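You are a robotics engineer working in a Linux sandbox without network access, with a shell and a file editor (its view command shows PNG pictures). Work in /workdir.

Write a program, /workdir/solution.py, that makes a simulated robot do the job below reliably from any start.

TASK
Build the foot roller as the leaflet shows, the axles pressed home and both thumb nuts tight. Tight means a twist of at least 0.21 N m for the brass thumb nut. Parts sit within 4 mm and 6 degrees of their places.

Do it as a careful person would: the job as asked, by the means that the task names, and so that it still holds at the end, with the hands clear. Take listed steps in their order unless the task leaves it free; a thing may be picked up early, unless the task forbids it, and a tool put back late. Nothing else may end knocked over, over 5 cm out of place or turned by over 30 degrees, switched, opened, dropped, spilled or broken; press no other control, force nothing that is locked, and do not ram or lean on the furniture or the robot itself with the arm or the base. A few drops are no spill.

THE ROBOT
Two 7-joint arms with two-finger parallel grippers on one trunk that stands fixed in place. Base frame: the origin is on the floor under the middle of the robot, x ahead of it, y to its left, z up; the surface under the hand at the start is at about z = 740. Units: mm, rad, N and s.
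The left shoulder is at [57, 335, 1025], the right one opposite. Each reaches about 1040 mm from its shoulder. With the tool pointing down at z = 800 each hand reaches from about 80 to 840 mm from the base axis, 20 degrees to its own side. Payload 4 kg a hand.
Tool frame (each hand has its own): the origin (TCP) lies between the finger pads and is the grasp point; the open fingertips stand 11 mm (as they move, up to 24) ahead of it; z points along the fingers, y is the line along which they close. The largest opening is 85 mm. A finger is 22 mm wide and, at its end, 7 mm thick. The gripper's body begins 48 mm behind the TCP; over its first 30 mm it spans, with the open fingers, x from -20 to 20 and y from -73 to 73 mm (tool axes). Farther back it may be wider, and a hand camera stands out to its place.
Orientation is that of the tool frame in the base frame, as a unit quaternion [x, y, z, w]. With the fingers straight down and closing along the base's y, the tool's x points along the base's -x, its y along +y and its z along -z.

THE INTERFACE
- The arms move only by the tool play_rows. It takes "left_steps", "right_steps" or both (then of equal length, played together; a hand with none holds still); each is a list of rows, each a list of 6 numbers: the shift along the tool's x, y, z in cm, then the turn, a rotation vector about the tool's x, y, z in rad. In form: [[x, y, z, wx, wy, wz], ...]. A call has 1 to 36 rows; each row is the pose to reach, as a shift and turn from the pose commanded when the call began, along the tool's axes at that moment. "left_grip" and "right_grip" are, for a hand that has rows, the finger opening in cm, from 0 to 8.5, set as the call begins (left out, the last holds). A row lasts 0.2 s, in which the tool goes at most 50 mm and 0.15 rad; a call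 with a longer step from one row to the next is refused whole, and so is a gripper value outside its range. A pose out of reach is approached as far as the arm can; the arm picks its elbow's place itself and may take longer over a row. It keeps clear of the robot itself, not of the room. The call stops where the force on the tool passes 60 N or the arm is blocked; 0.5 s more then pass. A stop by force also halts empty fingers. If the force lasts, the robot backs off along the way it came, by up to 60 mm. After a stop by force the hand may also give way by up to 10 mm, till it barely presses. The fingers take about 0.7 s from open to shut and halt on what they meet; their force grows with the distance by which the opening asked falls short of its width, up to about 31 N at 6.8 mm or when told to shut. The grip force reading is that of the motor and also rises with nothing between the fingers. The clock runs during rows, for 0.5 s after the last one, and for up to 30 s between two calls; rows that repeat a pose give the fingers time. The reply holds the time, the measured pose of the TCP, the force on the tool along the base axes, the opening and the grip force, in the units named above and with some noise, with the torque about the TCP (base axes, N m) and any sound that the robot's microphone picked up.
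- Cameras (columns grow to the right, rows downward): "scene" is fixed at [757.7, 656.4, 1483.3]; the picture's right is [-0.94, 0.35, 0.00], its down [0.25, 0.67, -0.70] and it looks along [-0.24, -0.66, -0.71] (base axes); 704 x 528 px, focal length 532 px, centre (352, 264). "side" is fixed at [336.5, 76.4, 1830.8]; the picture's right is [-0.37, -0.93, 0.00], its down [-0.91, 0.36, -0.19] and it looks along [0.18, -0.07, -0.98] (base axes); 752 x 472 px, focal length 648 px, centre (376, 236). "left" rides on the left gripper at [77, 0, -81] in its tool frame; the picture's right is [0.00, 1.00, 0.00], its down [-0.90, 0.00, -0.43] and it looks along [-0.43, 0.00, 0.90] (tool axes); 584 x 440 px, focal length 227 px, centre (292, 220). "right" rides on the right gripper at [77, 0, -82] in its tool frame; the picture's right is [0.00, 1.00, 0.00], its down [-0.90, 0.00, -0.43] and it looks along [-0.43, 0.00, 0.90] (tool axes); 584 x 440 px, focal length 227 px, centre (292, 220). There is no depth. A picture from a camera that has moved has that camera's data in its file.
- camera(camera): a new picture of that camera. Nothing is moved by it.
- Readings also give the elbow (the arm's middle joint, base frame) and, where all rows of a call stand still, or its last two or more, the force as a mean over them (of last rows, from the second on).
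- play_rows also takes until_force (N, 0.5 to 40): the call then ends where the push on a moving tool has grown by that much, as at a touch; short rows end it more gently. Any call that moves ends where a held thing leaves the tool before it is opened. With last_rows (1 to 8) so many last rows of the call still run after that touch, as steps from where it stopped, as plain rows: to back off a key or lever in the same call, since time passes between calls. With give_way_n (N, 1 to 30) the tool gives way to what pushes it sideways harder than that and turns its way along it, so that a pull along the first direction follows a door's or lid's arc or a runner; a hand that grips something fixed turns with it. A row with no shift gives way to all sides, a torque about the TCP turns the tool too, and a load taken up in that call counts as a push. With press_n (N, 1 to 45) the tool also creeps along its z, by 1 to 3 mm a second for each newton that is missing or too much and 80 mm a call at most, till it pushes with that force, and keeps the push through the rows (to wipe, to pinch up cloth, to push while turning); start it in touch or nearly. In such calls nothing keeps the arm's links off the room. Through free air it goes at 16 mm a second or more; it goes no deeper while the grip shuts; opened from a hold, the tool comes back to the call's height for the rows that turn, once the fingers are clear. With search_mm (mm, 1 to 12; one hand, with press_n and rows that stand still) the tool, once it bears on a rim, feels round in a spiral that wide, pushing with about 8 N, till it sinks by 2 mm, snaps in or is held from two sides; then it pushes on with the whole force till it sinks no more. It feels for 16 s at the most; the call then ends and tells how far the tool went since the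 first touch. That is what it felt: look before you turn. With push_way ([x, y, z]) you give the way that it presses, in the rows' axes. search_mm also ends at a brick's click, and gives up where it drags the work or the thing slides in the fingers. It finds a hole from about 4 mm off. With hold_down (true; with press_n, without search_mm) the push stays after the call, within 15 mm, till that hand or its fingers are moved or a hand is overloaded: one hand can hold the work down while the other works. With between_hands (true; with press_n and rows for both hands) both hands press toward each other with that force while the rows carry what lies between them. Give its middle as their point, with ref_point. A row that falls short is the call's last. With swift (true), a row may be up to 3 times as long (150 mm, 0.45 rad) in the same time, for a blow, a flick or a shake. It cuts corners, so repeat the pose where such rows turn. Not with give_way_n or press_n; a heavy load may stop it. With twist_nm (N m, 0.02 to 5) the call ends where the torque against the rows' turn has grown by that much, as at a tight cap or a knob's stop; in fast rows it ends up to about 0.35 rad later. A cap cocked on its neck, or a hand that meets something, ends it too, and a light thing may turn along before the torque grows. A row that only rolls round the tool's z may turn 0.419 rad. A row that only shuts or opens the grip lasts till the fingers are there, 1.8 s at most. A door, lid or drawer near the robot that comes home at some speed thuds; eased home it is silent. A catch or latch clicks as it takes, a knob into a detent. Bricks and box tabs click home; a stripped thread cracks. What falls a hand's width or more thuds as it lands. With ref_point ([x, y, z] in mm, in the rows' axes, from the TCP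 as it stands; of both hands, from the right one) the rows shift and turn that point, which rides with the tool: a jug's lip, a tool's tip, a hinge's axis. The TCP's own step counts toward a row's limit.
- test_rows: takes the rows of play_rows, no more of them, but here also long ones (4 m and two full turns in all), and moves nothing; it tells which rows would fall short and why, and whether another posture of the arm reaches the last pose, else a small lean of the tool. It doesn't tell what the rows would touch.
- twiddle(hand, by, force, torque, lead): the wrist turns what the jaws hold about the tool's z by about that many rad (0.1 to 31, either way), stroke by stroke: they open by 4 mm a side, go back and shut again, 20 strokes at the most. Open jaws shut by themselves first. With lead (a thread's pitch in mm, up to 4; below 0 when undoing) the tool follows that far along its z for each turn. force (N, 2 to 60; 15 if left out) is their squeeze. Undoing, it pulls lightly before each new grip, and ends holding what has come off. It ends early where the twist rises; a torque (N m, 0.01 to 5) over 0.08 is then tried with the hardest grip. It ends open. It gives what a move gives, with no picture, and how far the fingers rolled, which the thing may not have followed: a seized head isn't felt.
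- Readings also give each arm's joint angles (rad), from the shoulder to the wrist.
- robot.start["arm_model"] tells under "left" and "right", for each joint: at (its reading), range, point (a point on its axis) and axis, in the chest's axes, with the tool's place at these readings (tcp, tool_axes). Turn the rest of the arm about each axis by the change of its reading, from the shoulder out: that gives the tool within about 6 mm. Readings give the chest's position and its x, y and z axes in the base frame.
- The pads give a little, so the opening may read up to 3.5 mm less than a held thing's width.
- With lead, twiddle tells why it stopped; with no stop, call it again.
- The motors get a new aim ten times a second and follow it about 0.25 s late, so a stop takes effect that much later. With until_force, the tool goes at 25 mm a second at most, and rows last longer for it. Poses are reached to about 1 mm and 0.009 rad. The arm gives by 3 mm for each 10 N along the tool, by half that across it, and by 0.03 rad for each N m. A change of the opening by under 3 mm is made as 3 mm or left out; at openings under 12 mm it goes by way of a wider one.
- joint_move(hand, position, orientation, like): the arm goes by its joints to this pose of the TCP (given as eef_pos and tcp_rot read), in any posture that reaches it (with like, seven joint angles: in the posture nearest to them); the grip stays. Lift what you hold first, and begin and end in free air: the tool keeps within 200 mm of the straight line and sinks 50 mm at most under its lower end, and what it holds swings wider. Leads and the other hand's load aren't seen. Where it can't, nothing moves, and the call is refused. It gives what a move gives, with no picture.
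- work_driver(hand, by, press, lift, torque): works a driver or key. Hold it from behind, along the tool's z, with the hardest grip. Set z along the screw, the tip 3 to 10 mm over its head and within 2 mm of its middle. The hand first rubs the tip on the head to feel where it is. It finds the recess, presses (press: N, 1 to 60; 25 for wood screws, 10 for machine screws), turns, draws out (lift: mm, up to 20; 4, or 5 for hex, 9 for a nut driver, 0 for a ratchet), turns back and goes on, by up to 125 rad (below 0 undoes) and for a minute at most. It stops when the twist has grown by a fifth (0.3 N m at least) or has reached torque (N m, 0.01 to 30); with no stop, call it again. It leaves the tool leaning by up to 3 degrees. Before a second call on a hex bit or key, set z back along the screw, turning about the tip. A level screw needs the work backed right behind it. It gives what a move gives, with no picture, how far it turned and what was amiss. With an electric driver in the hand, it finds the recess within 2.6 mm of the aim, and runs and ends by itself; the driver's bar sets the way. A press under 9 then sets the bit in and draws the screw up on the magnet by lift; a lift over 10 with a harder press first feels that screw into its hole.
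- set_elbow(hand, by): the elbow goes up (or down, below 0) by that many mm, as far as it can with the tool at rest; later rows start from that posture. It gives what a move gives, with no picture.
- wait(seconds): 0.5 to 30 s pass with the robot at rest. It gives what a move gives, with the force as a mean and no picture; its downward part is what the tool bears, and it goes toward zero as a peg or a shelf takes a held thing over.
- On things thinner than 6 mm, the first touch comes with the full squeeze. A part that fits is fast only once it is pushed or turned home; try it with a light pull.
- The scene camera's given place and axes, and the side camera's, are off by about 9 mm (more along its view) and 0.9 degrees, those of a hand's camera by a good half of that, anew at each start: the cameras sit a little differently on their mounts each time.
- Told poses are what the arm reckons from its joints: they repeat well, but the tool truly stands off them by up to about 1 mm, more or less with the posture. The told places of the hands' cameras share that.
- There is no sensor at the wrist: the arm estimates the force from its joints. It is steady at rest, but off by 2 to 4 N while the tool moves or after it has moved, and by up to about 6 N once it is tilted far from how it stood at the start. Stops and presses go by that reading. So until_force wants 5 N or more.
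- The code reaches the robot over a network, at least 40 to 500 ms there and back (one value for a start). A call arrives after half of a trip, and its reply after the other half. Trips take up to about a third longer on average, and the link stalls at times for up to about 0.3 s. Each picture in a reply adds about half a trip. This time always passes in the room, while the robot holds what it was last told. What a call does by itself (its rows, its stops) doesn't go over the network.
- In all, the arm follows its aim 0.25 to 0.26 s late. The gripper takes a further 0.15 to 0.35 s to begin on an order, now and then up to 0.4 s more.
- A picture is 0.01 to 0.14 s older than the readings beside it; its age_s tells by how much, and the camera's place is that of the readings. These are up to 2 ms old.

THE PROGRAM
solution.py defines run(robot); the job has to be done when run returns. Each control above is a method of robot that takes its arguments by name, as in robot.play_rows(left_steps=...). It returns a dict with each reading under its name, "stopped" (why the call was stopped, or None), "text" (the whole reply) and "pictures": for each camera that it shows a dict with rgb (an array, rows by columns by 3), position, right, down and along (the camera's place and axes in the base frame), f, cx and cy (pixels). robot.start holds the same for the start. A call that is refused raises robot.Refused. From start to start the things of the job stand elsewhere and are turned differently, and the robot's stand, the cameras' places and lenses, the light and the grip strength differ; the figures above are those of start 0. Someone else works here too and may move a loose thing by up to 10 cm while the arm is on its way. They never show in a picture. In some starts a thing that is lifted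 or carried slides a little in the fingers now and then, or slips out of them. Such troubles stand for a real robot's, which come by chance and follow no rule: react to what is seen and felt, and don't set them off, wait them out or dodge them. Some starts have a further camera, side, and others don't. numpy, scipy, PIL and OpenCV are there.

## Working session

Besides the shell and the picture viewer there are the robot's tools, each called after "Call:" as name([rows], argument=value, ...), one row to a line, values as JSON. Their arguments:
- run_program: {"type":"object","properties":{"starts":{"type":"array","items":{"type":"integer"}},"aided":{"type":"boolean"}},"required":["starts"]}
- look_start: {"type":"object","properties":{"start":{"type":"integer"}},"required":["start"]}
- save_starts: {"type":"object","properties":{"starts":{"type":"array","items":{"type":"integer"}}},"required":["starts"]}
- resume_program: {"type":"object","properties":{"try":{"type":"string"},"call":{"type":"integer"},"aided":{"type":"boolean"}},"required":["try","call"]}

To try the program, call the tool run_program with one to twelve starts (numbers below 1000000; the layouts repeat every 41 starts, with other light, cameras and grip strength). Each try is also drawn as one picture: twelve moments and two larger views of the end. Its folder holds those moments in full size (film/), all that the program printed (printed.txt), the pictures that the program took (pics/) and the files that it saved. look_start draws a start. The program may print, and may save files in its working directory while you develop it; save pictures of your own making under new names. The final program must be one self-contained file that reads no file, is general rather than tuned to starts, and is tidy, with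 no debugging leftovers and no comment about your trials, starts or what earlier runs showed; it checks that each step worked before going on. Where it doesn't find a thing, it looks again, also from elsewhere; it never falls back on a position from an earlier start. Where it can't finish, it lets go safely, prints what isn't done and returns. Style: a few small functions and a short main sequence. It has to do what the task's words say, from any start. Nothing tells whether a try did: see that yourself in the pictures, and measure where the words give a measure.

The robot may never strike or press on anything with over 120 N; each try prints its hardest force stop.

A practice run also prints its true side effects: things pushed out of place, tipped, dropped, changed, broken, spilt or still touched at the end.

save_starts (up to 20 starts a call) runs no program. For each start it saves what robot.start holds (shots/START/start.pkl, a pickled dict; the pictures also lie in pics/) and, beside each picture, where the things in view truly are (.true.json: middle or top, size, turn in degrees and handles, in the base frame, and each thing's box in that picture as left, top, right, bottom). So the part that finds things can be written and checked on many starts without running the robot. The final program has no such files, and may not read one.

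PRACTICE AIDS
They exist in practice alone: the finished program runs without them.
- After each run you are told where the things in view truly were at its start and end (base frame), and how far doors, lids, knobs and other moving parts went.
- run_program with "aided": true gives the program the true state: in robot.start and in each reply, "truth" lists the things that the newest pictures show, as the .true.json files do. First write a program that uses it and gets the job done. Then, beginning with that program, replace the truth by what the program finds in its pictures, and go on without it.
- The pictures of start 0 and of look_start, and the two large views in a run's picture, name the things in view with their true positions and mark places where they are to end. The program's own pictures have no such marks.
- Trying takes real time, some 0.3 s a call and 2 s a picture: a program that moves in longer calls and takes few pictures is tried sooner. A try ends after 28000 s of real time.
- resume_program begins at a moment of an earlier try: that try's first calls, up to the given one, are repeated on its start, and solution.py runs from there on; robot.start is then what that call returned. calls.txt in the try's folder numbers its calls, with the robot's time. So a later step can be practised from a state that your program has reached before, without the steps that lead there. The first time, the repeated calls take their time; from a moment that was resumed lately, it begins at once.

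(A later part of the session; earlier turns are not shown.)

```bash
cd /workdir && wc -l src/*.py && cat src/a_head.py src/b_geom.py src/c_pic.py
```

```text
   58 src/a_head.py
  270 src/b_geom.py
   80 src/c_pic.py
  170 src/d_fit.py
   88 src/e_find.py
  121 src/f_hand.py
  342 src/g_world.py
  510 src/h_job.py
   12 src/z_main.py
 1651 total
"""Builds the foot roller of the leaflet with two arms and their hand cameras.

The hands survey the table and calibrate their cameras on a wooden board. Then every part is
looked at again, picked, measured in the fingers, brought to its seat and checked there. After
any trouble the table is surveyed anew; a part that has fallen over is stood up first.
Lengths are in mm and angles in rad, in the base frame unless a comment says otherwise.
"""
import itertools
import re
from dataclasses import dataclass, field, replace
from functools import cached_property, lru_cache

import cv2
import numpy as np
from scipy.optimize import least_squares, minimize
from scipy.spatial.transform import Rotation

# ---------------------------------------------------------------- the kit and the robot

TABLE = 740.0
UP = np.array([0.0, 0.0, 1.0])
SIZE = {  # length, width, height
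    "frame": (260, 64, 18), "post": (10, 10, 155), "bar": (260, 52, 16), "axle": (10, 10, 133),
    "pale": (35, 35, 54), "dark": (35, 35, 54), "red": (35, 35, 36), "nut": (27, 27, 12),
    "holder": (148, 40, 8), "socket": (18, 18, 42), "leaflet": (420, 195, 265),
}
STEPS = {  # the leaflet's steps in their order: kind of part, its seats, parts on each seat
    "axle": ((-1, 0, 1), 1), "pale": ((-2, 2), 2), "dark": ((-1, 1), 2), "red": ((0,), 3),
    "bar": ((0,), 1), "nut": ((-2, 2), 1),
}
ROLLERS = ("pale", "dark", "red")
BORED = ROLLERS + ("nut",)
COLOUR = {"frame": "wood", "bar": "wood", "pale": "wood", "dark": "dark", "red": "red", "nut": "brass",
          "axle": "steel", "post": "steel"}
PITCH, SOCKET_PITCH = 47.0, 50.0  # between the seats of the frame (-2 to 2) and of the holder
AXLE_FOOT, BAR_FOOT, POST_TOP = TABLE + 6, TABLE + 127, TABLE + 155
NUT_FOOT, THREAD = TABLE + 149, 1.0  # a nut on the start of its thread, and that thread's pitch
RUN_DOWN = 12 * np.pi             # the nut's turn from there down to the bar
TORQUE, LEAST_TORQUE = 0.45, 0.3  # N m: what a nut is given, and what will do where the pads slip

GRIP_HEIGHT = {"pale": 32, "dark": 32, "red": 14, "nut": 2, "bar": 2, "axle": 100}  # fingertips over the foot
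TRAVEL = POST_TOP + 12            # on the way, an empty hand stays over the posts
CARRY = TABLE + 62                # and a load over the rollers on the table
LEANS = (0.0, 0.15, -0.15, 0.3, -0.3, 0.45, -0.45, 0.6, 0.75)
SHOULDER = {"left": np.array([57.0, 335.0, 1025.0]), "right": np.array([57.0, -335.0, 1025.0])}
OTHER = {"left": "right", "right": "left"}
UPPER_ARM, FOREARM, WRIST_TO_TCP = 421.0, 314.5, 309.5
LONGEST_SPAN = UPPER_ARM + FOREARM - 14


class Trouble(Exception):
    """A step did not go as it should."""


class Moved(Trouble):
    """A part is not as it was last seen, and the hand has touched nothing."""


# ---------------------------------------------------------------- geometry

def unit(angle):
    return np.array([np.cos(angle), np.sin(angle), 0.0])


def wrap(angle, period=2 * np.pi):
    return (angle + period / 2) % period - period / 2


def flat(vector):
    return float(np.hypot(vector[0], vector[1]))


def at_height(point, z):
    """The point, or the pose, at another height."""
    return np.r_[point[:2], z, point[3:]]


def turned(points, yaw):
    return points @ np.array([unit(yaw), unit(yaw + np.pi / 2), UP])


def tool_axes(heading, lean):
    """Fingers down with the camera side toward heading; lean tips the fingers that way too."""
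    ahead = unit(heading)
    x, z = np.cos(lean) * ahead + np.sin(lean) * UP, np.sin(lean) * ahead - np.cos(lean) * UP
    return np.array([x, [ahead[1], -ahead[0], 0.0], z]).T


@lru_cache(maxsize=None)
def rays(count):
    """Level directions all round."""
    return np.array([unit(angle) for angle in np.arange(count) * 2 * np.pi / count])


def patch(reach, cell):
    """A level square of points round the origin."""
    ticks = np.arange(-(reach // cell), reach // cell + 1) * cell
    return np.stack(np.meshgrid(ticks, ticks, [0.0], indexing="ij"), -1)[:, :, 0]


@lru_cache(maxsize=None)
def around(reach):
    """Fine level shifts up to this length."""
    shifts = patch(reach, 0.3)
    return shifts[np.linalg.norm(shifts, axis=-1) <= reach]


def surface(box, cell=8.0):
    """Points on a box that is given by its x, y and z ranges."""
    ticks = [np.linspace(a, b, int(abs(b - a) / cell) + 2) for a, b in box]
    grid = np.stack(np.meshgrid(*ticks, indexing="ij"), -1)
    inner = np.zeros(grid.shape[:3], bool)
    inner[1:-1, 1:-1, 1:-1] = True
    return grid[~inner]


def spaced(poses, step):
    """Poses at equal steps along this line of poses. A radian of turn counts as 320 mm."""
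    legs = np.diff(poses, axis=0)
    lengths = np.maximum(np.linalg.norm(legs[:, :3], axis=1), 320 * np.linalg.norm(legs[:, 3:], axis=1))
    way = np.r_[0, np.cumsum(lengths + 1e-6)]
    ticks = np.linspace(0, way[-1], int(way[-1] / step) + 2)
    return np.array([np.interp(ticks, way, column) for column in np.transpose(poses)]).T


def on_side(kind):
    """The size of a part that lies on its side."""
    length, width, height = SIZE[kind]
    return (height, width, length) if length == width else (length, height, width)


@dataclass(eq=False)
class Thing:
    """A box or a cylinder, and the parts that ride on it, placed along its own axes."""
    kind: str
    at: np.ndarray                # the middle of its underside
    yaw: float = 0.0
    size: tuple = None
    pitch: float = 0.0            # how steeply it rises along its length
    parts: list = field(default_factory=list)

    def __post_init__(self):
        self.at, self.size = np.array(self.at, float), self.size or SIZE[self.kind]

    @property
    def is_round(self):
        return self.size[0] == self.size[1]

    @property
    def is_lying(self):
        return self.size == on_side(self.kind)

    @property
    def is_fallen(self):
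        return self.is_lying or self.pitch != 0

    @property
    def top(self):
        return self.at[2] + self.size[2] + self.size[0] / 2 * abs(np.sin(self.pitch))

    @property
    def middle(self):
        return self.at - self.size[2] / 2 * tool_axes(self.yaw, self.pitch)[:, 2]

    def place(self, along, across=0.0, up=0.0):
        return self.at + turned(np.array([along, across, up]), self.yaw)

    def pieces(self):
        return [self] + [Thing(part.kind, self.place(*part.at), self.yaw, part.size) for part in self.parts]

    def distance(self, points):
        """Signed distance of the points from its outline, seen from above."""
        if self.is_round:
            return np.hypot(points[..., 0] - self.at[0], points[..., 1] - self.at[1]) - self.size[0] / 2
        half = np.array([self.size[0] * np.cos(self.pitch), self.size[1]]) / 2
        beyond = np.abs(turned(points - self.at, -self.yaw)[..., :2]) - half
        return np.linalg.norm(np.maximum(beyond, 0), axis=-1) + np.minimum(beyond.max(-1), 0)

    def corners(self):
        local = np.array(list(itertools.product((-1, 1), repeat=3)))
        if SIZE[self.kind][0] == SIZE[self.kind][1]:
            local = np.r_[rays(12) - UP, rays(12) + UP][:, ::-1 if self.is_lying else 1]
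        return self.middle + (local * self.size / 2) @ tool_axes(self.yaw, self.pitch).T

    def points(self):
        local = surface([(-side / 2, side / 2) for side in self.size])
        return self.middle + local @ tool_axes(self.yaw, self.pitch).T


# ---------------------------------------------------------------- arm, gripper and ways to hold a part

def bearing(side, point):
    return float(np.arctan2(point[1] - SHOULDER[side][1], point[0] - SHOULDER[side][0]))


def outward(side, radius, angle, z, lean):
    """The pose this far from the shoulder, facing away from it. A pose is the TCP's x, y and z, a heading and a lean."""
    return np.r_[at_height(SHOULDER[side] + radius * unit(angle), z), angle, lean]


def at_rest(side):
    return outward(side, 210, 0.0, 1080, 0.0)


def wrist_of(pose):
    return pose[:3] - WRIST_TO_TCP * tool_axes(*pose[3:])[:, 2]


def span(side, pose):
    return np.linalg.norm(wrist_of(pose) - SHOULDER[side])


def reaches(side, pose):
    """Whether the arm, elbow up, holds this pose well inside the ranges of its joints."""
    (_, y, z), wrist, length = tool_axes(*pose[3:]).T, wrist_of(pose), span(side, pose)
    if not 270 < length < LONGEST_SPAN or wrist[0] < 150:
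        return False
    angle = bearing(side, wrist)
    slope = np.arcsin((wrist[2] - SHOULDER[side][2]) / length)
    slope -= np.arccos((length ** 2 + FOREARM ** 2 - UPPER_ARM ** 2) / (2 * length * FOREARM))
    forearm = np.cos(slope) * unit(angle) + np.sin(slope) * UP
    bend = np.arccos(forearm @ z)
    hinge = np.cross(forearm, z) / max(np.sin(bend), 1e-6)
    return bool(0.15 < bend < 1.93 and hinge @ unit(angle + np.pi / 2) > 0.3
                and -y @ hinge > np.cos(2.6 if bend > 0.35 else 1.9) and abs(pose[3] - angle) < 2.7)


def eased(pose):
    """The pose with a steep lean taken back; the arm travels in such poses."""
    return pose * [1, 1, 1, 1, abs(pose[4]) < 0.8]


def fingertip(opening):
    """How far the fingertips stand ahead of the TCP."""
    return np.sqrt(57.2 ** 2 - (opening / 2 - 6) ** 2) - 33.0


def gripper_boxes(opening):
    """The hand as boxes in its tool frame."""
    half, tip = opening / 2, fingertip(opening)
    wide = max(68, half + 33)
    boxes = [((-20, 20), (-wide, wide), (-105, -50)), ((-36, 36), (-36, 36), (-260, -105)),
             ((-56, -29), (-15, 15), (-124, -85)), ((64, 102), (-15, 15), (-122, -84)),
             ((36, 70), (-6, 6), (-128, -105)), ((36, 85), (-47, 47), (-176, -134))]
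    for s in (-1, 1):
        boxes += [((-11, 11), (s * half, s * (half + 7)), (tip - 6, tip)),
                  ((-11, 11), (s * half, s * (half + 14)), (tip - 39, tip - 6)),
                  ((-16, 16), (s * half, s * min(half + 42, 76)), (-50, tip - 39))]
    return boxes


@lru_cache(maxsize=None)
def gripper_points(opening):
    """Points on the hand and the wrist, in the tool frame."""
    wrist = surface(((-50, 50), (-50, 50), (-360, -240)), 14)
    return np.concatenate([wrist] + [surface(box) for box in gripper_boxes(opening)])


def sidestep(side, pose):
    """The pose, raised and halfway to the arm's own side. A hand comes and goes by it while the other is at work."""
    return np.r_[pose[0], (pose[1] + SHOULDER[side][1]) / 2, TRAVEL + 50, pose[3:]]


def crowding(side, pose, other):
    """The cost of how near this arm, on its way from rest to the pose, comes to the other arm,
    whose hand stands upright at that point and rolls."""
    arm, room = np.linspace(SHOULDER[OTHER[side]], other, 16)[:, None, :2], 50.0
    for step in spaced([pose, sidestep(side, pose), at_rest(side)], 60):
        own = np.linspace(SHOULDER[side], wrist_of(step), 16)[:, :2]
        hand = (step[:3] - other + gripper_points(50) @ tool_axes(*step[3:]).T)[:, :2]
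        room = min(room, np.linalg.norm(own - arm, axis=-1).min() - 160, np.linalg.norm(hand, axis=-1).min() - 125)
        if room < 0:
            return np.inf
    return 2 - room / 25


@dataclass(eq=False)
class Hold:
    """How a part sits in a hand."""
    kind: str
    size: tuple
    lean: float                   # the hand's lean at which the part is level
    middle: np.ndarray            # in the tool frame
    along: float                  # the grip's way from the middle of the part
    yaw: float                    # against the hand's heading
    width: float
    opening: float                # of the fingers as they come and go
    cost: float

    def pose(self, part, heading, height=None):
        """The pose near this heading that holds the part where it is, or with its underside at this height."""
        if not part.is_round:
            heading += wrap(part.yaw - self.yaw - heading, np.pi)
        lean = self.lean + part.pitch * np.cos(heading - part.yaw)
        lift = 0 if height is None else height - part.at[2]
        return np.r_[part.middle + lift * UP - tool_axes(heading, lean) @ self.middle, heading, lean]

    def stood_up(self):
        """The same grip on a lying cylinder, with the hand tipped so that it stands. None if that is too far."""
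        if self.size == SIZE[self.kind][::-1] and self.lean < -0.4 and not self.yaw:
            return replace(self, size=SIZE[self.kind], lean=self.lean + np.pi / 2)


def hold_of(part, lean, along=0.0, yaw=0.0, gap=14.0):
    """The hold at this lean, so far from the middle of the part; with a yaw, aslant or by its ends."""
    width, (ahead, _, up) = np.abs([np.sin(yaw), np.cos(yaw)]) @ part.size[:2], tool_axes(0, lean)
    aside = np.clip(14 * np.sin(lean), -9, 9)
    height = (1.2 if part.is_lying else GRIP_HEIGHT[part.kind]) + (11 - abs(aside)) * abs(np.sin(lean))
    middle = np.array([-aside, 0, fingertip(width)]) + (part.size[2] / 2 - height) * up - along * ahead
    cost = 2 * lean ** 2 + abs(along) / 25 + (14 - gap) / 4 + 4 * abs(np.sin(2 * yaw))
    return Hold(part.kind, part.size, lean, middle, along, yaw, width, width + gap, cost)


def holds(part):
    """The ways to take a part as it stands or lies. One that leans is not fit to be stood up at once."""
    leans, alongs = LEANS, [0.0]
    if part.is_fallen:
        leans = (0.0, 0.3, -0.3, 0.45, 0.75) + (() if part.pitch else (-0.45, -0.6))
    if part.size[0] > 100:
        alongs = [0.0, 15.0, -15.0, 30.0, -30.0, 45.0, -45.0] + [60.0, -60.0] * (part.kind == "axle")
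    elif part.is_lying and part.kind in ROLLERS:
        alongs = [part.size[0] / 7]
    ways = [hold_of(part, lean, along, gap=gap) for lean in leans for along in alongs for gap in (14.0, 6.0)]
    if part.is_lying and part.size[0] < 60:
        ways += [hold_of(part, lean, yaw=turn * np.pi / 8) for lean in leans for turn in (4, 1, -1, 2, -2, 3, -3)]
    return ways


# ---------------------------------------------------------------- pictures

def shows(stuff, warm, red, light):
    """Where these tints are those of the stuff."""
    brass = (warm > 0.55) & ((red < 0.33 * warm) | ((warm - red > 0.76) & (red < 0.45 * warm)))
    brown = (red > np.maximum(0.53 * warm, 0.15)) & (light < -0.1)
    return {
        "table": (warm < 0.14) & (light > -0.6),
        "wood": (warm > 0.62) & (red < 0.54 * warm) & (light > -1.1) & ~brass,
        "red": (warm > 0.55) & (red > 0.68 * warm),
        "dark": (warm < 0.9) & (red < 0.52) & ((light < -1.1) | brown),
        "brass": brass,
        "grey": (warm > 0.08) & (warm < 0.33) & (light < -0.3),
        "steel": (warm > 0.16) & (warm < 0.5) & (light > -0.25),
    }[stuff]


class Picture:
    """A hand camera's picture. mount is that camera's own correction (mm, mrad), shared by all
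    its pictures, so that a later calibration also mends the earlier ones."""

    def __init__(self, shot, mount, tcp, axes, opening):
        self.rgb = np.asarray(shot["rgb"], np.float32)
        self.focal, self.middle = shot["f"], np.array([shot["cx"], shot["cy"]]) - 0.5
        self.told_origin = np.asarray(shot["position"], float)
        self.told_axes = Rotation.from_matrix(np.array([shot["right"], shot["down"], shot["along"]]).T).as_matrix()
        self.mount, self.tcp, self.axes, self.opening, self.masks = mount, tcp, axes, opening, {}

    def camera(self):
        turn = cv2.Rodrigues(self.mount[3:] / 1000)[0]
        return self.told_origin + self.told_axes @ self.mount[:3], self.told_axes @ turn

    def project(self, points):
        origin, axes = self.camera()
        local = (np.asarray(points) - origin) @ axes
        return self.middle + self.focal * local[..., :2] / np.maximum(local[..., 2:], 5)

    def sample(self, image, points):
        pixels = np.atleast_2d(self.project(points)).astype(np.float32)
        return cv2.remap(image, pixels[..., 0], pixels[..., 1], cv2.INTER_LINEAR)

    def view(self, blockers=()):
        """1 where neither the hand's own fingers nor these things block the view."""
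        mask = np.ones(self.rgb.shape[:2], np.float32)
        fingers = [self.tcp + np.array(list(itertools.product(*box))) @ self.axes.T
                   for box in gripper_boxes(self.opening) if max(box[2]) > -60]
        for corners in fingers + [thing.corners() for thing in blockers]:
            cv2.fillConvexPoly(mask, cv2.convexHull(self.project(corners).astype(np.int32)), 0)
        return cv2.erode(mask, np.ones((7, 7), np.uint8))

    @cached_property
    def tints(self):
        """Log ratios red/blue and red/green and log brightness, all against the blue table top."""
        logs = np.log(cv2.GaussianBlur(self.rgb, (0, 0), 1.0) + 4)
        lit = logs[logs[..., 2] > np.percentile(logs[..., 2], 40)]
        warmth = lit[:, 0] - lit[:, 2]
        logs = logs - np.median(lit[warmth <= np.percentile(warmth, 20)], axis=0)
        return logs[..., 0] - logs[..., 2], logs[..., 0] - logs[..., 1], logs.mean(-1)

    def mask(self, stuff):
        """1 where the picture has the colour of this stuff, bores and highlights in it included."""
        if stuff not in self.masks:
            mask = shows(stuff, *self.tints).astype(np.uint8)
            if stuff == "steel":
                mask = cv2.morphologyEx(mask, cv2.MORPH_OPEN, np.ones((3, 3)))
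            if stuff != "table":
                rims = cv2.findContours(mask, cv2.RETR_LIST, cv2.CHAIN_APPROX_SIMPLE)[0]
                cv2.fillPoly(mask, [rim for rim in rims if 0 < cv2.contourArea(rim, oriented=True) < 900], 1)
            self.masks[stuff] = mask
        return self.masks[stuff].astype(np.float32)

    def edges(self, kind):
        """An image that falls by about 1 across the outline of this kind of thing."""
        smooth = cv2.GaussianBlur(self.rgb, (0, 0), 0.7)
        if kind == "holder":
            return -np.log(smooth[..., 2] + 4)
        wood = smooth[..., 0][self.mask("wood") > 0]
        return (smooth[..., 0] / (np.percentile(wood, 70) if wood.size else 180.0)) ** 2
```

```bash
cd /workdir && cat src/d_fit.py src/e_find.py
```

```text
# ---------------------------------------------------------------- exact places from edges

@lru_cache(maxsize=None)
def outline(kind):
    """Points on the edges of a thing's top face, and at each the way off that face."""
    length, width, height = SIZE[kind]
    points, ways = [], []
    for s in (-1, 1):
        for t in np.linspace(-1, 1, 28):
            points.append([t * (length / 2 - 7), s * width / 2, 0])
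            ways.append([0, s, 0])
        for t in np.linspace(-1, 1, 10):
            points.append([s * length / 2, t * (width / 2 - 7), 0])
            ways.append([s, 0, 0])
    for seat in {"bar": range(-2, 3), "frame": range(-1, 2), "holder": []}[kind]:
        points += list((3.5 if abs(seat) == 2 else 5.6) * rays(12) + [seat * PITCH, 0, 0])
        ways += list(-rays(12))
    return np.array(points) + height * UP, np.array(ways, float)


def seen_outline(thing, picture):
    """The outline where the thing now is. The holder shows its foot on the side toward the camera."""
    points, ways = (turned(part, thing.yaw) for part in outline(thing.kind))
    points = points + thing.at
    if thing.kind == "holder":
        points[((picture.told_origin - points) * ways).sum(1) > 0, 2] = TABLE
    return points, ways


def trace(picture, image, view, points, ways, reach):
    """Looks across each edge point for the sharpest fall of image.
    Returns the pixels found, the directions searched, which points are in view and which show a fall."""
    pixels = picture.project(points)
    ahead = picture.project(points + 0.2 * ways) - pixels
    along = picture.project(points + 0.2 * np.cross(ways, UP)) - pixels
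    across = along[:, ::-1] * [-1, 1]
    across *= (np.sign((across * ahead).sum(1)) / (np.linalg.norm(across, axis=1) + 1e-9))[:, None]
    steps = np.arange(-reach - 1, reach + 1.01, 0.5)
    lines = (pixels[:, None] + steps[:, None] * across[:, None]).astype(np.float32)
    seen = cv2.remap(view, lines[..., 0], lines[..., 1], cv2.INTER_LINEAR).min(1) > 0.99
    profile = cv2.remap(image, lines[..., 0], lines[..., 1], cv2.INTER_CUBIC, borderMode=cv2.BORDER_REPLICATE)
    fall = profile[:, :-2] - profile[:, 2:]
    best, each = np.clip(fall.argmax(1), 1, fall.shape[1] - 2), np.arange(len(points))
    before, peak, after = (fall[each, best + k] for k in (-1, 0, 1))
    offset = steps[best + 1] + 0.25 * np.clip((after - before) / np.maximum(2 * peak - before - after, 1e-6), -1, 1)
    return pixels + offset[:, None] * across, across, seen, seen & (peak > 0.05) & (peak >= np.maximum(before, after))


def fit(thing, pictures, blockers=(), reaches=(6, 3, 2), mount=None):
    """Moves the thing, and the camera's mount if given, till its outline lies on the edges in the
    pictures. Returns how many points of the outline then match and how many are in view."""
    images = [(picture, picture.edges(thing.kind), picture.view(blockers)) for picture in pictures]
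    start = np.r_[thing.at[:2], thing.yaw * 100, [] if mount is None else mount]

    def misfits(values, found):
        thing.at, thing.yaw = at_height(values[:2], thing.at[2]), values[2] / 100
        if mount is not None:
            mount[:] = values[3:]
        return np.concatenate([((picture.project(seen_outline(thing, picture)[0]) - pixels) * across).sum(1)[good]
                               for picture, (pixels, across, _, good) in zip(pictures, found)])

    values = start
    for reach in reaches:
        found = [trace(*image, *seen_outline(thing, image[0]), reach) for image in images]
        values = least_squares(lambda v: np.r_[misfits(v, found), (v - start) / 15], values,
                               loss="cauchy", f_scale=reach / 4, max_nfev=12, diff_step=1e-6).x
        errors = misfits(values, found)
    return int((np.abs(errors) < 0.8).sum()), int(sum(seen.sum() for _, _, seen, _ in found))


def refit(thing, pictures, blockers):
    """Finds a board or the holder again near where it was. Tells whether its edges are there."""
    for reaches in ((4, 2, 2), (16, 10, 5, 3, 2)):
        trial = replace(thing)
        matched, seen = fit(trial, pictures, blockers, reaches)
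        if matched >= max(16, 0.55 * seen):
            thing.at, thing.yaw = trial.at, trial.yaw
            return True
    return False


def fit_bore(thing, picture, shifts, least=0.2):
    """Moves an upright roller or nut by the shift at which its dark bore shows best. Tells whether it shows."""
    radius, chamfer = (3.1, 0.5) if thing.kind == "nut" else (5.8, 1.4)
    middles, shade = at_height(thing.at, thing.top - chamfer) + shifts, np.log(picture.rgb[..., 0] + 15)
    score = sum(np.sign(off) * picture.sample(shade, middles[:, None] + (radius + off) * rays(24)).mean(1)
                for off in (-1.8, -0.6, 0.6, 1.8)) / 2
    face = middles[score.argmax()] + (radius + 4) * rays(16)
    glares = thing.kind == "nut" and picture.sample(picture.rgb, face)[..., :2].mean() > 245
    found = score.max() > least and (glares or picture.sample(picture.mask(COLOUR[thing.kind]), face).mean() > 0.4)
    if found:
        thing.at = thing.at + shifts[score.argmax()]
    return found


# ---------------------------------------------------------------- poses from silhouettes

def lookalikes(kind, known):
    return [piece for piece in known if COLOUR.get(piece.kind) in (COLOUR[kind], None)]


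def evidence(thing, pictures, known):
    """Each picture with an image that is 1 where it has the thing's colour, -1 where it has not,
    and 0 where known things leave that open."""
    stuff, alike = COLOUR[thing.kind], lookalikes(thing.kind, known)
    hiding = [piece for piece in known if piece.top > thing.at[2] + 1]
    return [(picture, picture.mask(stuff) * picture.view(alike) - (1 - picture.mask(stuff)) * picture.view(hiding))
            for picture in pictures]


def taken_in(thing, layers, scale=1.0):
    """The sum of the pictures' images over the thing's silhouettes."""
    corners, total = scale * thing.corners() + (1 - scale) * thing.middle, 0.0
    for picture, image in layers:
        hull = cv2.convexHull(picture.project(corners).astype(np.float32))[:, 0]
        low, high = np.maximum([hull.min(0) - 2, hull.max(0) + 3], 0).astype(int)
        window = image[low[1]:high[1], low[0]:high[0]]
        if window.size:
            shape = np.zeros(window.shape, np.uint8)
            cv2.fillConvexPoly(shape, np.round((hull - low) * 16).astype(np.int32), 255, cv2.LINE_AA, 4)
            total += float((window * shape).sum()) / 255
    return total


def cover(thing, pictures, known):
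    """From -1 to 1, how well the pictures show the thing's colour where it is. 0 if it is hidden."""
    layers = evidence(thing, pictures, known)
    return taken_in(thing, layers, 0.85) / (taken_in(thing, [(picture, abs(image)) for picture, image in layers], 0.85) + 60)


def fit_shape(thing, layers, free=3):
    """Changes the first so many of x, y, yaw, z and pitch till the silhouettes take in the most evidence.
    Returns that sum and the thing in its new pose."""
    def moved(values):
        x, y, yaw, z, pitch = np.r_[values, np.zeros(5 - free)] / [1, 1, thing.size[0] / 2, 1, thing.size[0] / 2]
        return replace(thing, at=thing.at + [x, y, z], yaw=thing.yaw + yaw, pitch=thing.pitch + pitch)

    best = minimize(lambda values: -taken_in(moved(values), layers), np.zeros(free), method="Nelder-Mead",
                    options={"initial_simplex": 7 * np.eye(free + 1, free) - 1.5, "xatol": 0.2, "fatol": np.inf})
    return -best.fun, moved(best.x)


def looks_fallen(thing, pictures, known):
    """Whether a roller that seems to stand has rather the silhouettes of a lying one."""
    layers = evidence(thing, pictures, known)
    lying = max(fit_shape(Thing(thing.kind, thing.at, turn, on_side(thing.kind)), layers)[0] for turn in (0, 1, 2))
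    return lying > 1.15 * fit_shape(thing, layers, 2)[0] + 20


def fit_stray(rough, pictures, known):
    """How a part near this rough place stands, lies or leans. None if there is no such part."""
    kind, layers = rough.kind, evidence(rough, pictures, known)
    levels = [TABLE] + [piece.top for piece in known if piece.kind in ("frame", "bar") and piece.distance(rough.at) < 15]
    turns = np.arange(0, np.pi, np.pi / 4) if rough.is_round else [0.0]
    ways = [(SIZE[kind], 0.0)] + [(on_side(kind), turn) for turn in turns]
    score, part = max((fit_shape(Thing(kind, at_height(rough.at, z), rough.yaw + turn, size), layers)
                       for z in levels for size, turn in ways), key=lambda pair: pair[0])
    if not part.is_round:
        better, tilted = max((fit_shape(replace(part, pitch=pitch), layers, 5) for pitch in (-0.25, 0.0, 0.25)),
                             key=lambda pair: pair[0])
        if better > 1.06 * score and abs(tilted.pitch) * part.size[0] > 6:
            tilted.at[2] += max(0, TABLE - tilted.corners()[:, 2].min())
            score, part = better, tilted
        if part.is_fallen or not refit(part, pictures, known):
            part.pitch += 1e-3
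    area = taken_in(part, [(picture, picture.view()) for picture in pictures])
    stands_out = taken_in(part, layers, 1.8) < 1.2 * score
    return part if score > 0.25 * area and stands_out and cover(part, pictures, known) > 0.4 else None


# ---------------------------------------------------------------- finding things on the table

CELL = 3.0
GRID = np.stack(np.meshgrid(np.arange(150, 1100, CELL), np.arange(-780, 780, CELL), [0.0], indexing="ij"), -1)[:, :, 0]


def cell_of(points):
    return tuple(np.clip(np.round((points - GRID[0, 0])[..., :2] / CELL).astype(int), 0, np.array(GRID.shape[:2]) - 1).T)


def table_map(pictures, stuff, heights, blockers=()):
    """For each spot of the table, how surely this stuff is over it at all these heights (0 to 1).
    Near views count most."""
    total, weights = 0.0, 1e-3
    planes = [GRID + (TABLE + height) * UP for height in heights]
    for picture in pictures:
        layers = np.dstack([picture.mask(stuff), picture.view(blockers)])
        share, weight = np.min([picture.sample(layers, plane) for plane in planes], axis=0).transpose(2, 0, 1)
        weight = weight * (400 ** 2 / ((planes[0] - picture.told_origin) ** 2).sum(-1)) ** 2
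        total, weights = total + weight * share, weights + weight
    return (total / weights).astype(np.float32)


def find_shape(votes, shape, yaws, area=True, rim=7.0):
    """The best place in the area for this shape: votes inside it and none right around it."""
    points, best = patch(flat(shape.size) / 2 + rim, CELL), (-9.0, None)
    for yaw in yaws:
        distance = Thing(shape.kind, np.zeros(3), yaw, shape.size).distance(points)
        inside, around = distance < -1.5, (distance >= 0) & (distance < rim)
        if shape.kind == "leaflet":
            around &= turned(points, -yaw)[..., 1] < 0
        score = area * cv2.filter2D(votes, -1, (inside / inside.sum() - around / around.sum()).astype(np.float32))
        if score.max() > best[0]:
            at = at_height(GRID[np.unravel_index(score.argmax(), score.shape)], TABLE)
            best = float(score.max()), Thing(shape.kind, at, yaw, shape.size)
    return best


def find_all(votes, shape, least, most=6, area=True):
    """All places where this shape scores at least so much, with their scores, the best first."""
    votes, found = votes.copy(), []
    for _ in range(most):
        score, thing = find_shape(votes, shape, [0.0] if shape.is_round else np.arange(0, np.pi, 0.045), area)
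        if score < least:
            break
        votes[thing.distance(GRID) < 7] = 0
        found.append((score, thing))
    return found


def find_table(pictures):
    """How far inside the table's outline each spot is; below 0 outside."""
    bare = cv2.morphologyEx((table_map(pictures, "table", [0]) > 0.5).astype(np.uint8), cv2.MORPH_OPEN, np.ones((5, 5)))
    rims = cv2.findContours(bare, cv2.RETR_EXTERNAL, cv2.CHAIN_APPROX_SIMPLE)[0]
    top = cv2.fillConvexPoly(np.zeros_like(bare), cv2.convexHull(max(rims, key=cv2.contourArea)), 1)
    return CELL * (cv2.distanceTransform(top, cv2.DIST_L2, 5) - cv2.distanceTransform(1 - top, cv2.DIST_L2, 5))


def find_leaflet(pictures):
    """The leaflet, as steps that rise from its lower edge. That edge has bare table before and beside it."""
    length, depth, height = SIZE["leaflet"]
    hidden = 1 - np.max([table_map([picture], "table", [0]) for picture in pictures], axis=0)
    score, strip = find_shape(hidden, Thing("leaflet", np.zeros(3), 0, (length, 70, 0)),
                              np.arange(-0.9, 0.9, 0.04) - np.pi / 2, rim=15)
    steps = [Thing("leaflet", [0, 12 * k, 0], size=(length, depth - 24 * k, height * (k + 1) / 6)) for k in range(6)]
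    return [Thing("leaflet", strip.place(0, depth / 2 - 35), strip.yaw, (length, depth, 5), parts=steps)] * (score > 0.6)


def nearest(pictures, thing, count):
    return sorted(pictures, key=lambda picture: flat(picture.told_origin - thing.at))[:count]


def find_boards(pictures, kinds, blockers, level=TABLE):
    """The frame and the bar. They differ in width and holes, so their edges tell which is which."""
    votes = table_map(pictures, "wood", [level + 17 - TABLE], blockers)
    spots = [spot for _, spot in find_all(votes, Thing("frame", np.zeros(3)), 0.3, len(kinds))]

    def tried(spot, kind):
        boards = {picture: Thing(kind, at_height(spot.at, level), spot.yaw) for picture in nearest(pictures, spot, 4)}
        return max(((fit(board, [picture], blockers, (10, 5, 3, 2))[0], board) for picture, board in boards.items()),
                   key=lambda pair: pair[0])

    fits = {(spot, kind): tried(spot, kind) for spot in spots for kind in kinds}
    choices = [[fits[pair] for pair in zip(spots, order)] for order in itertools.permutations(kinds)]
    best = max(choices, key=lambda choice: sum(matched for matched, _ in choice))
    return [board for matched, board in best if matched > 30]
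```

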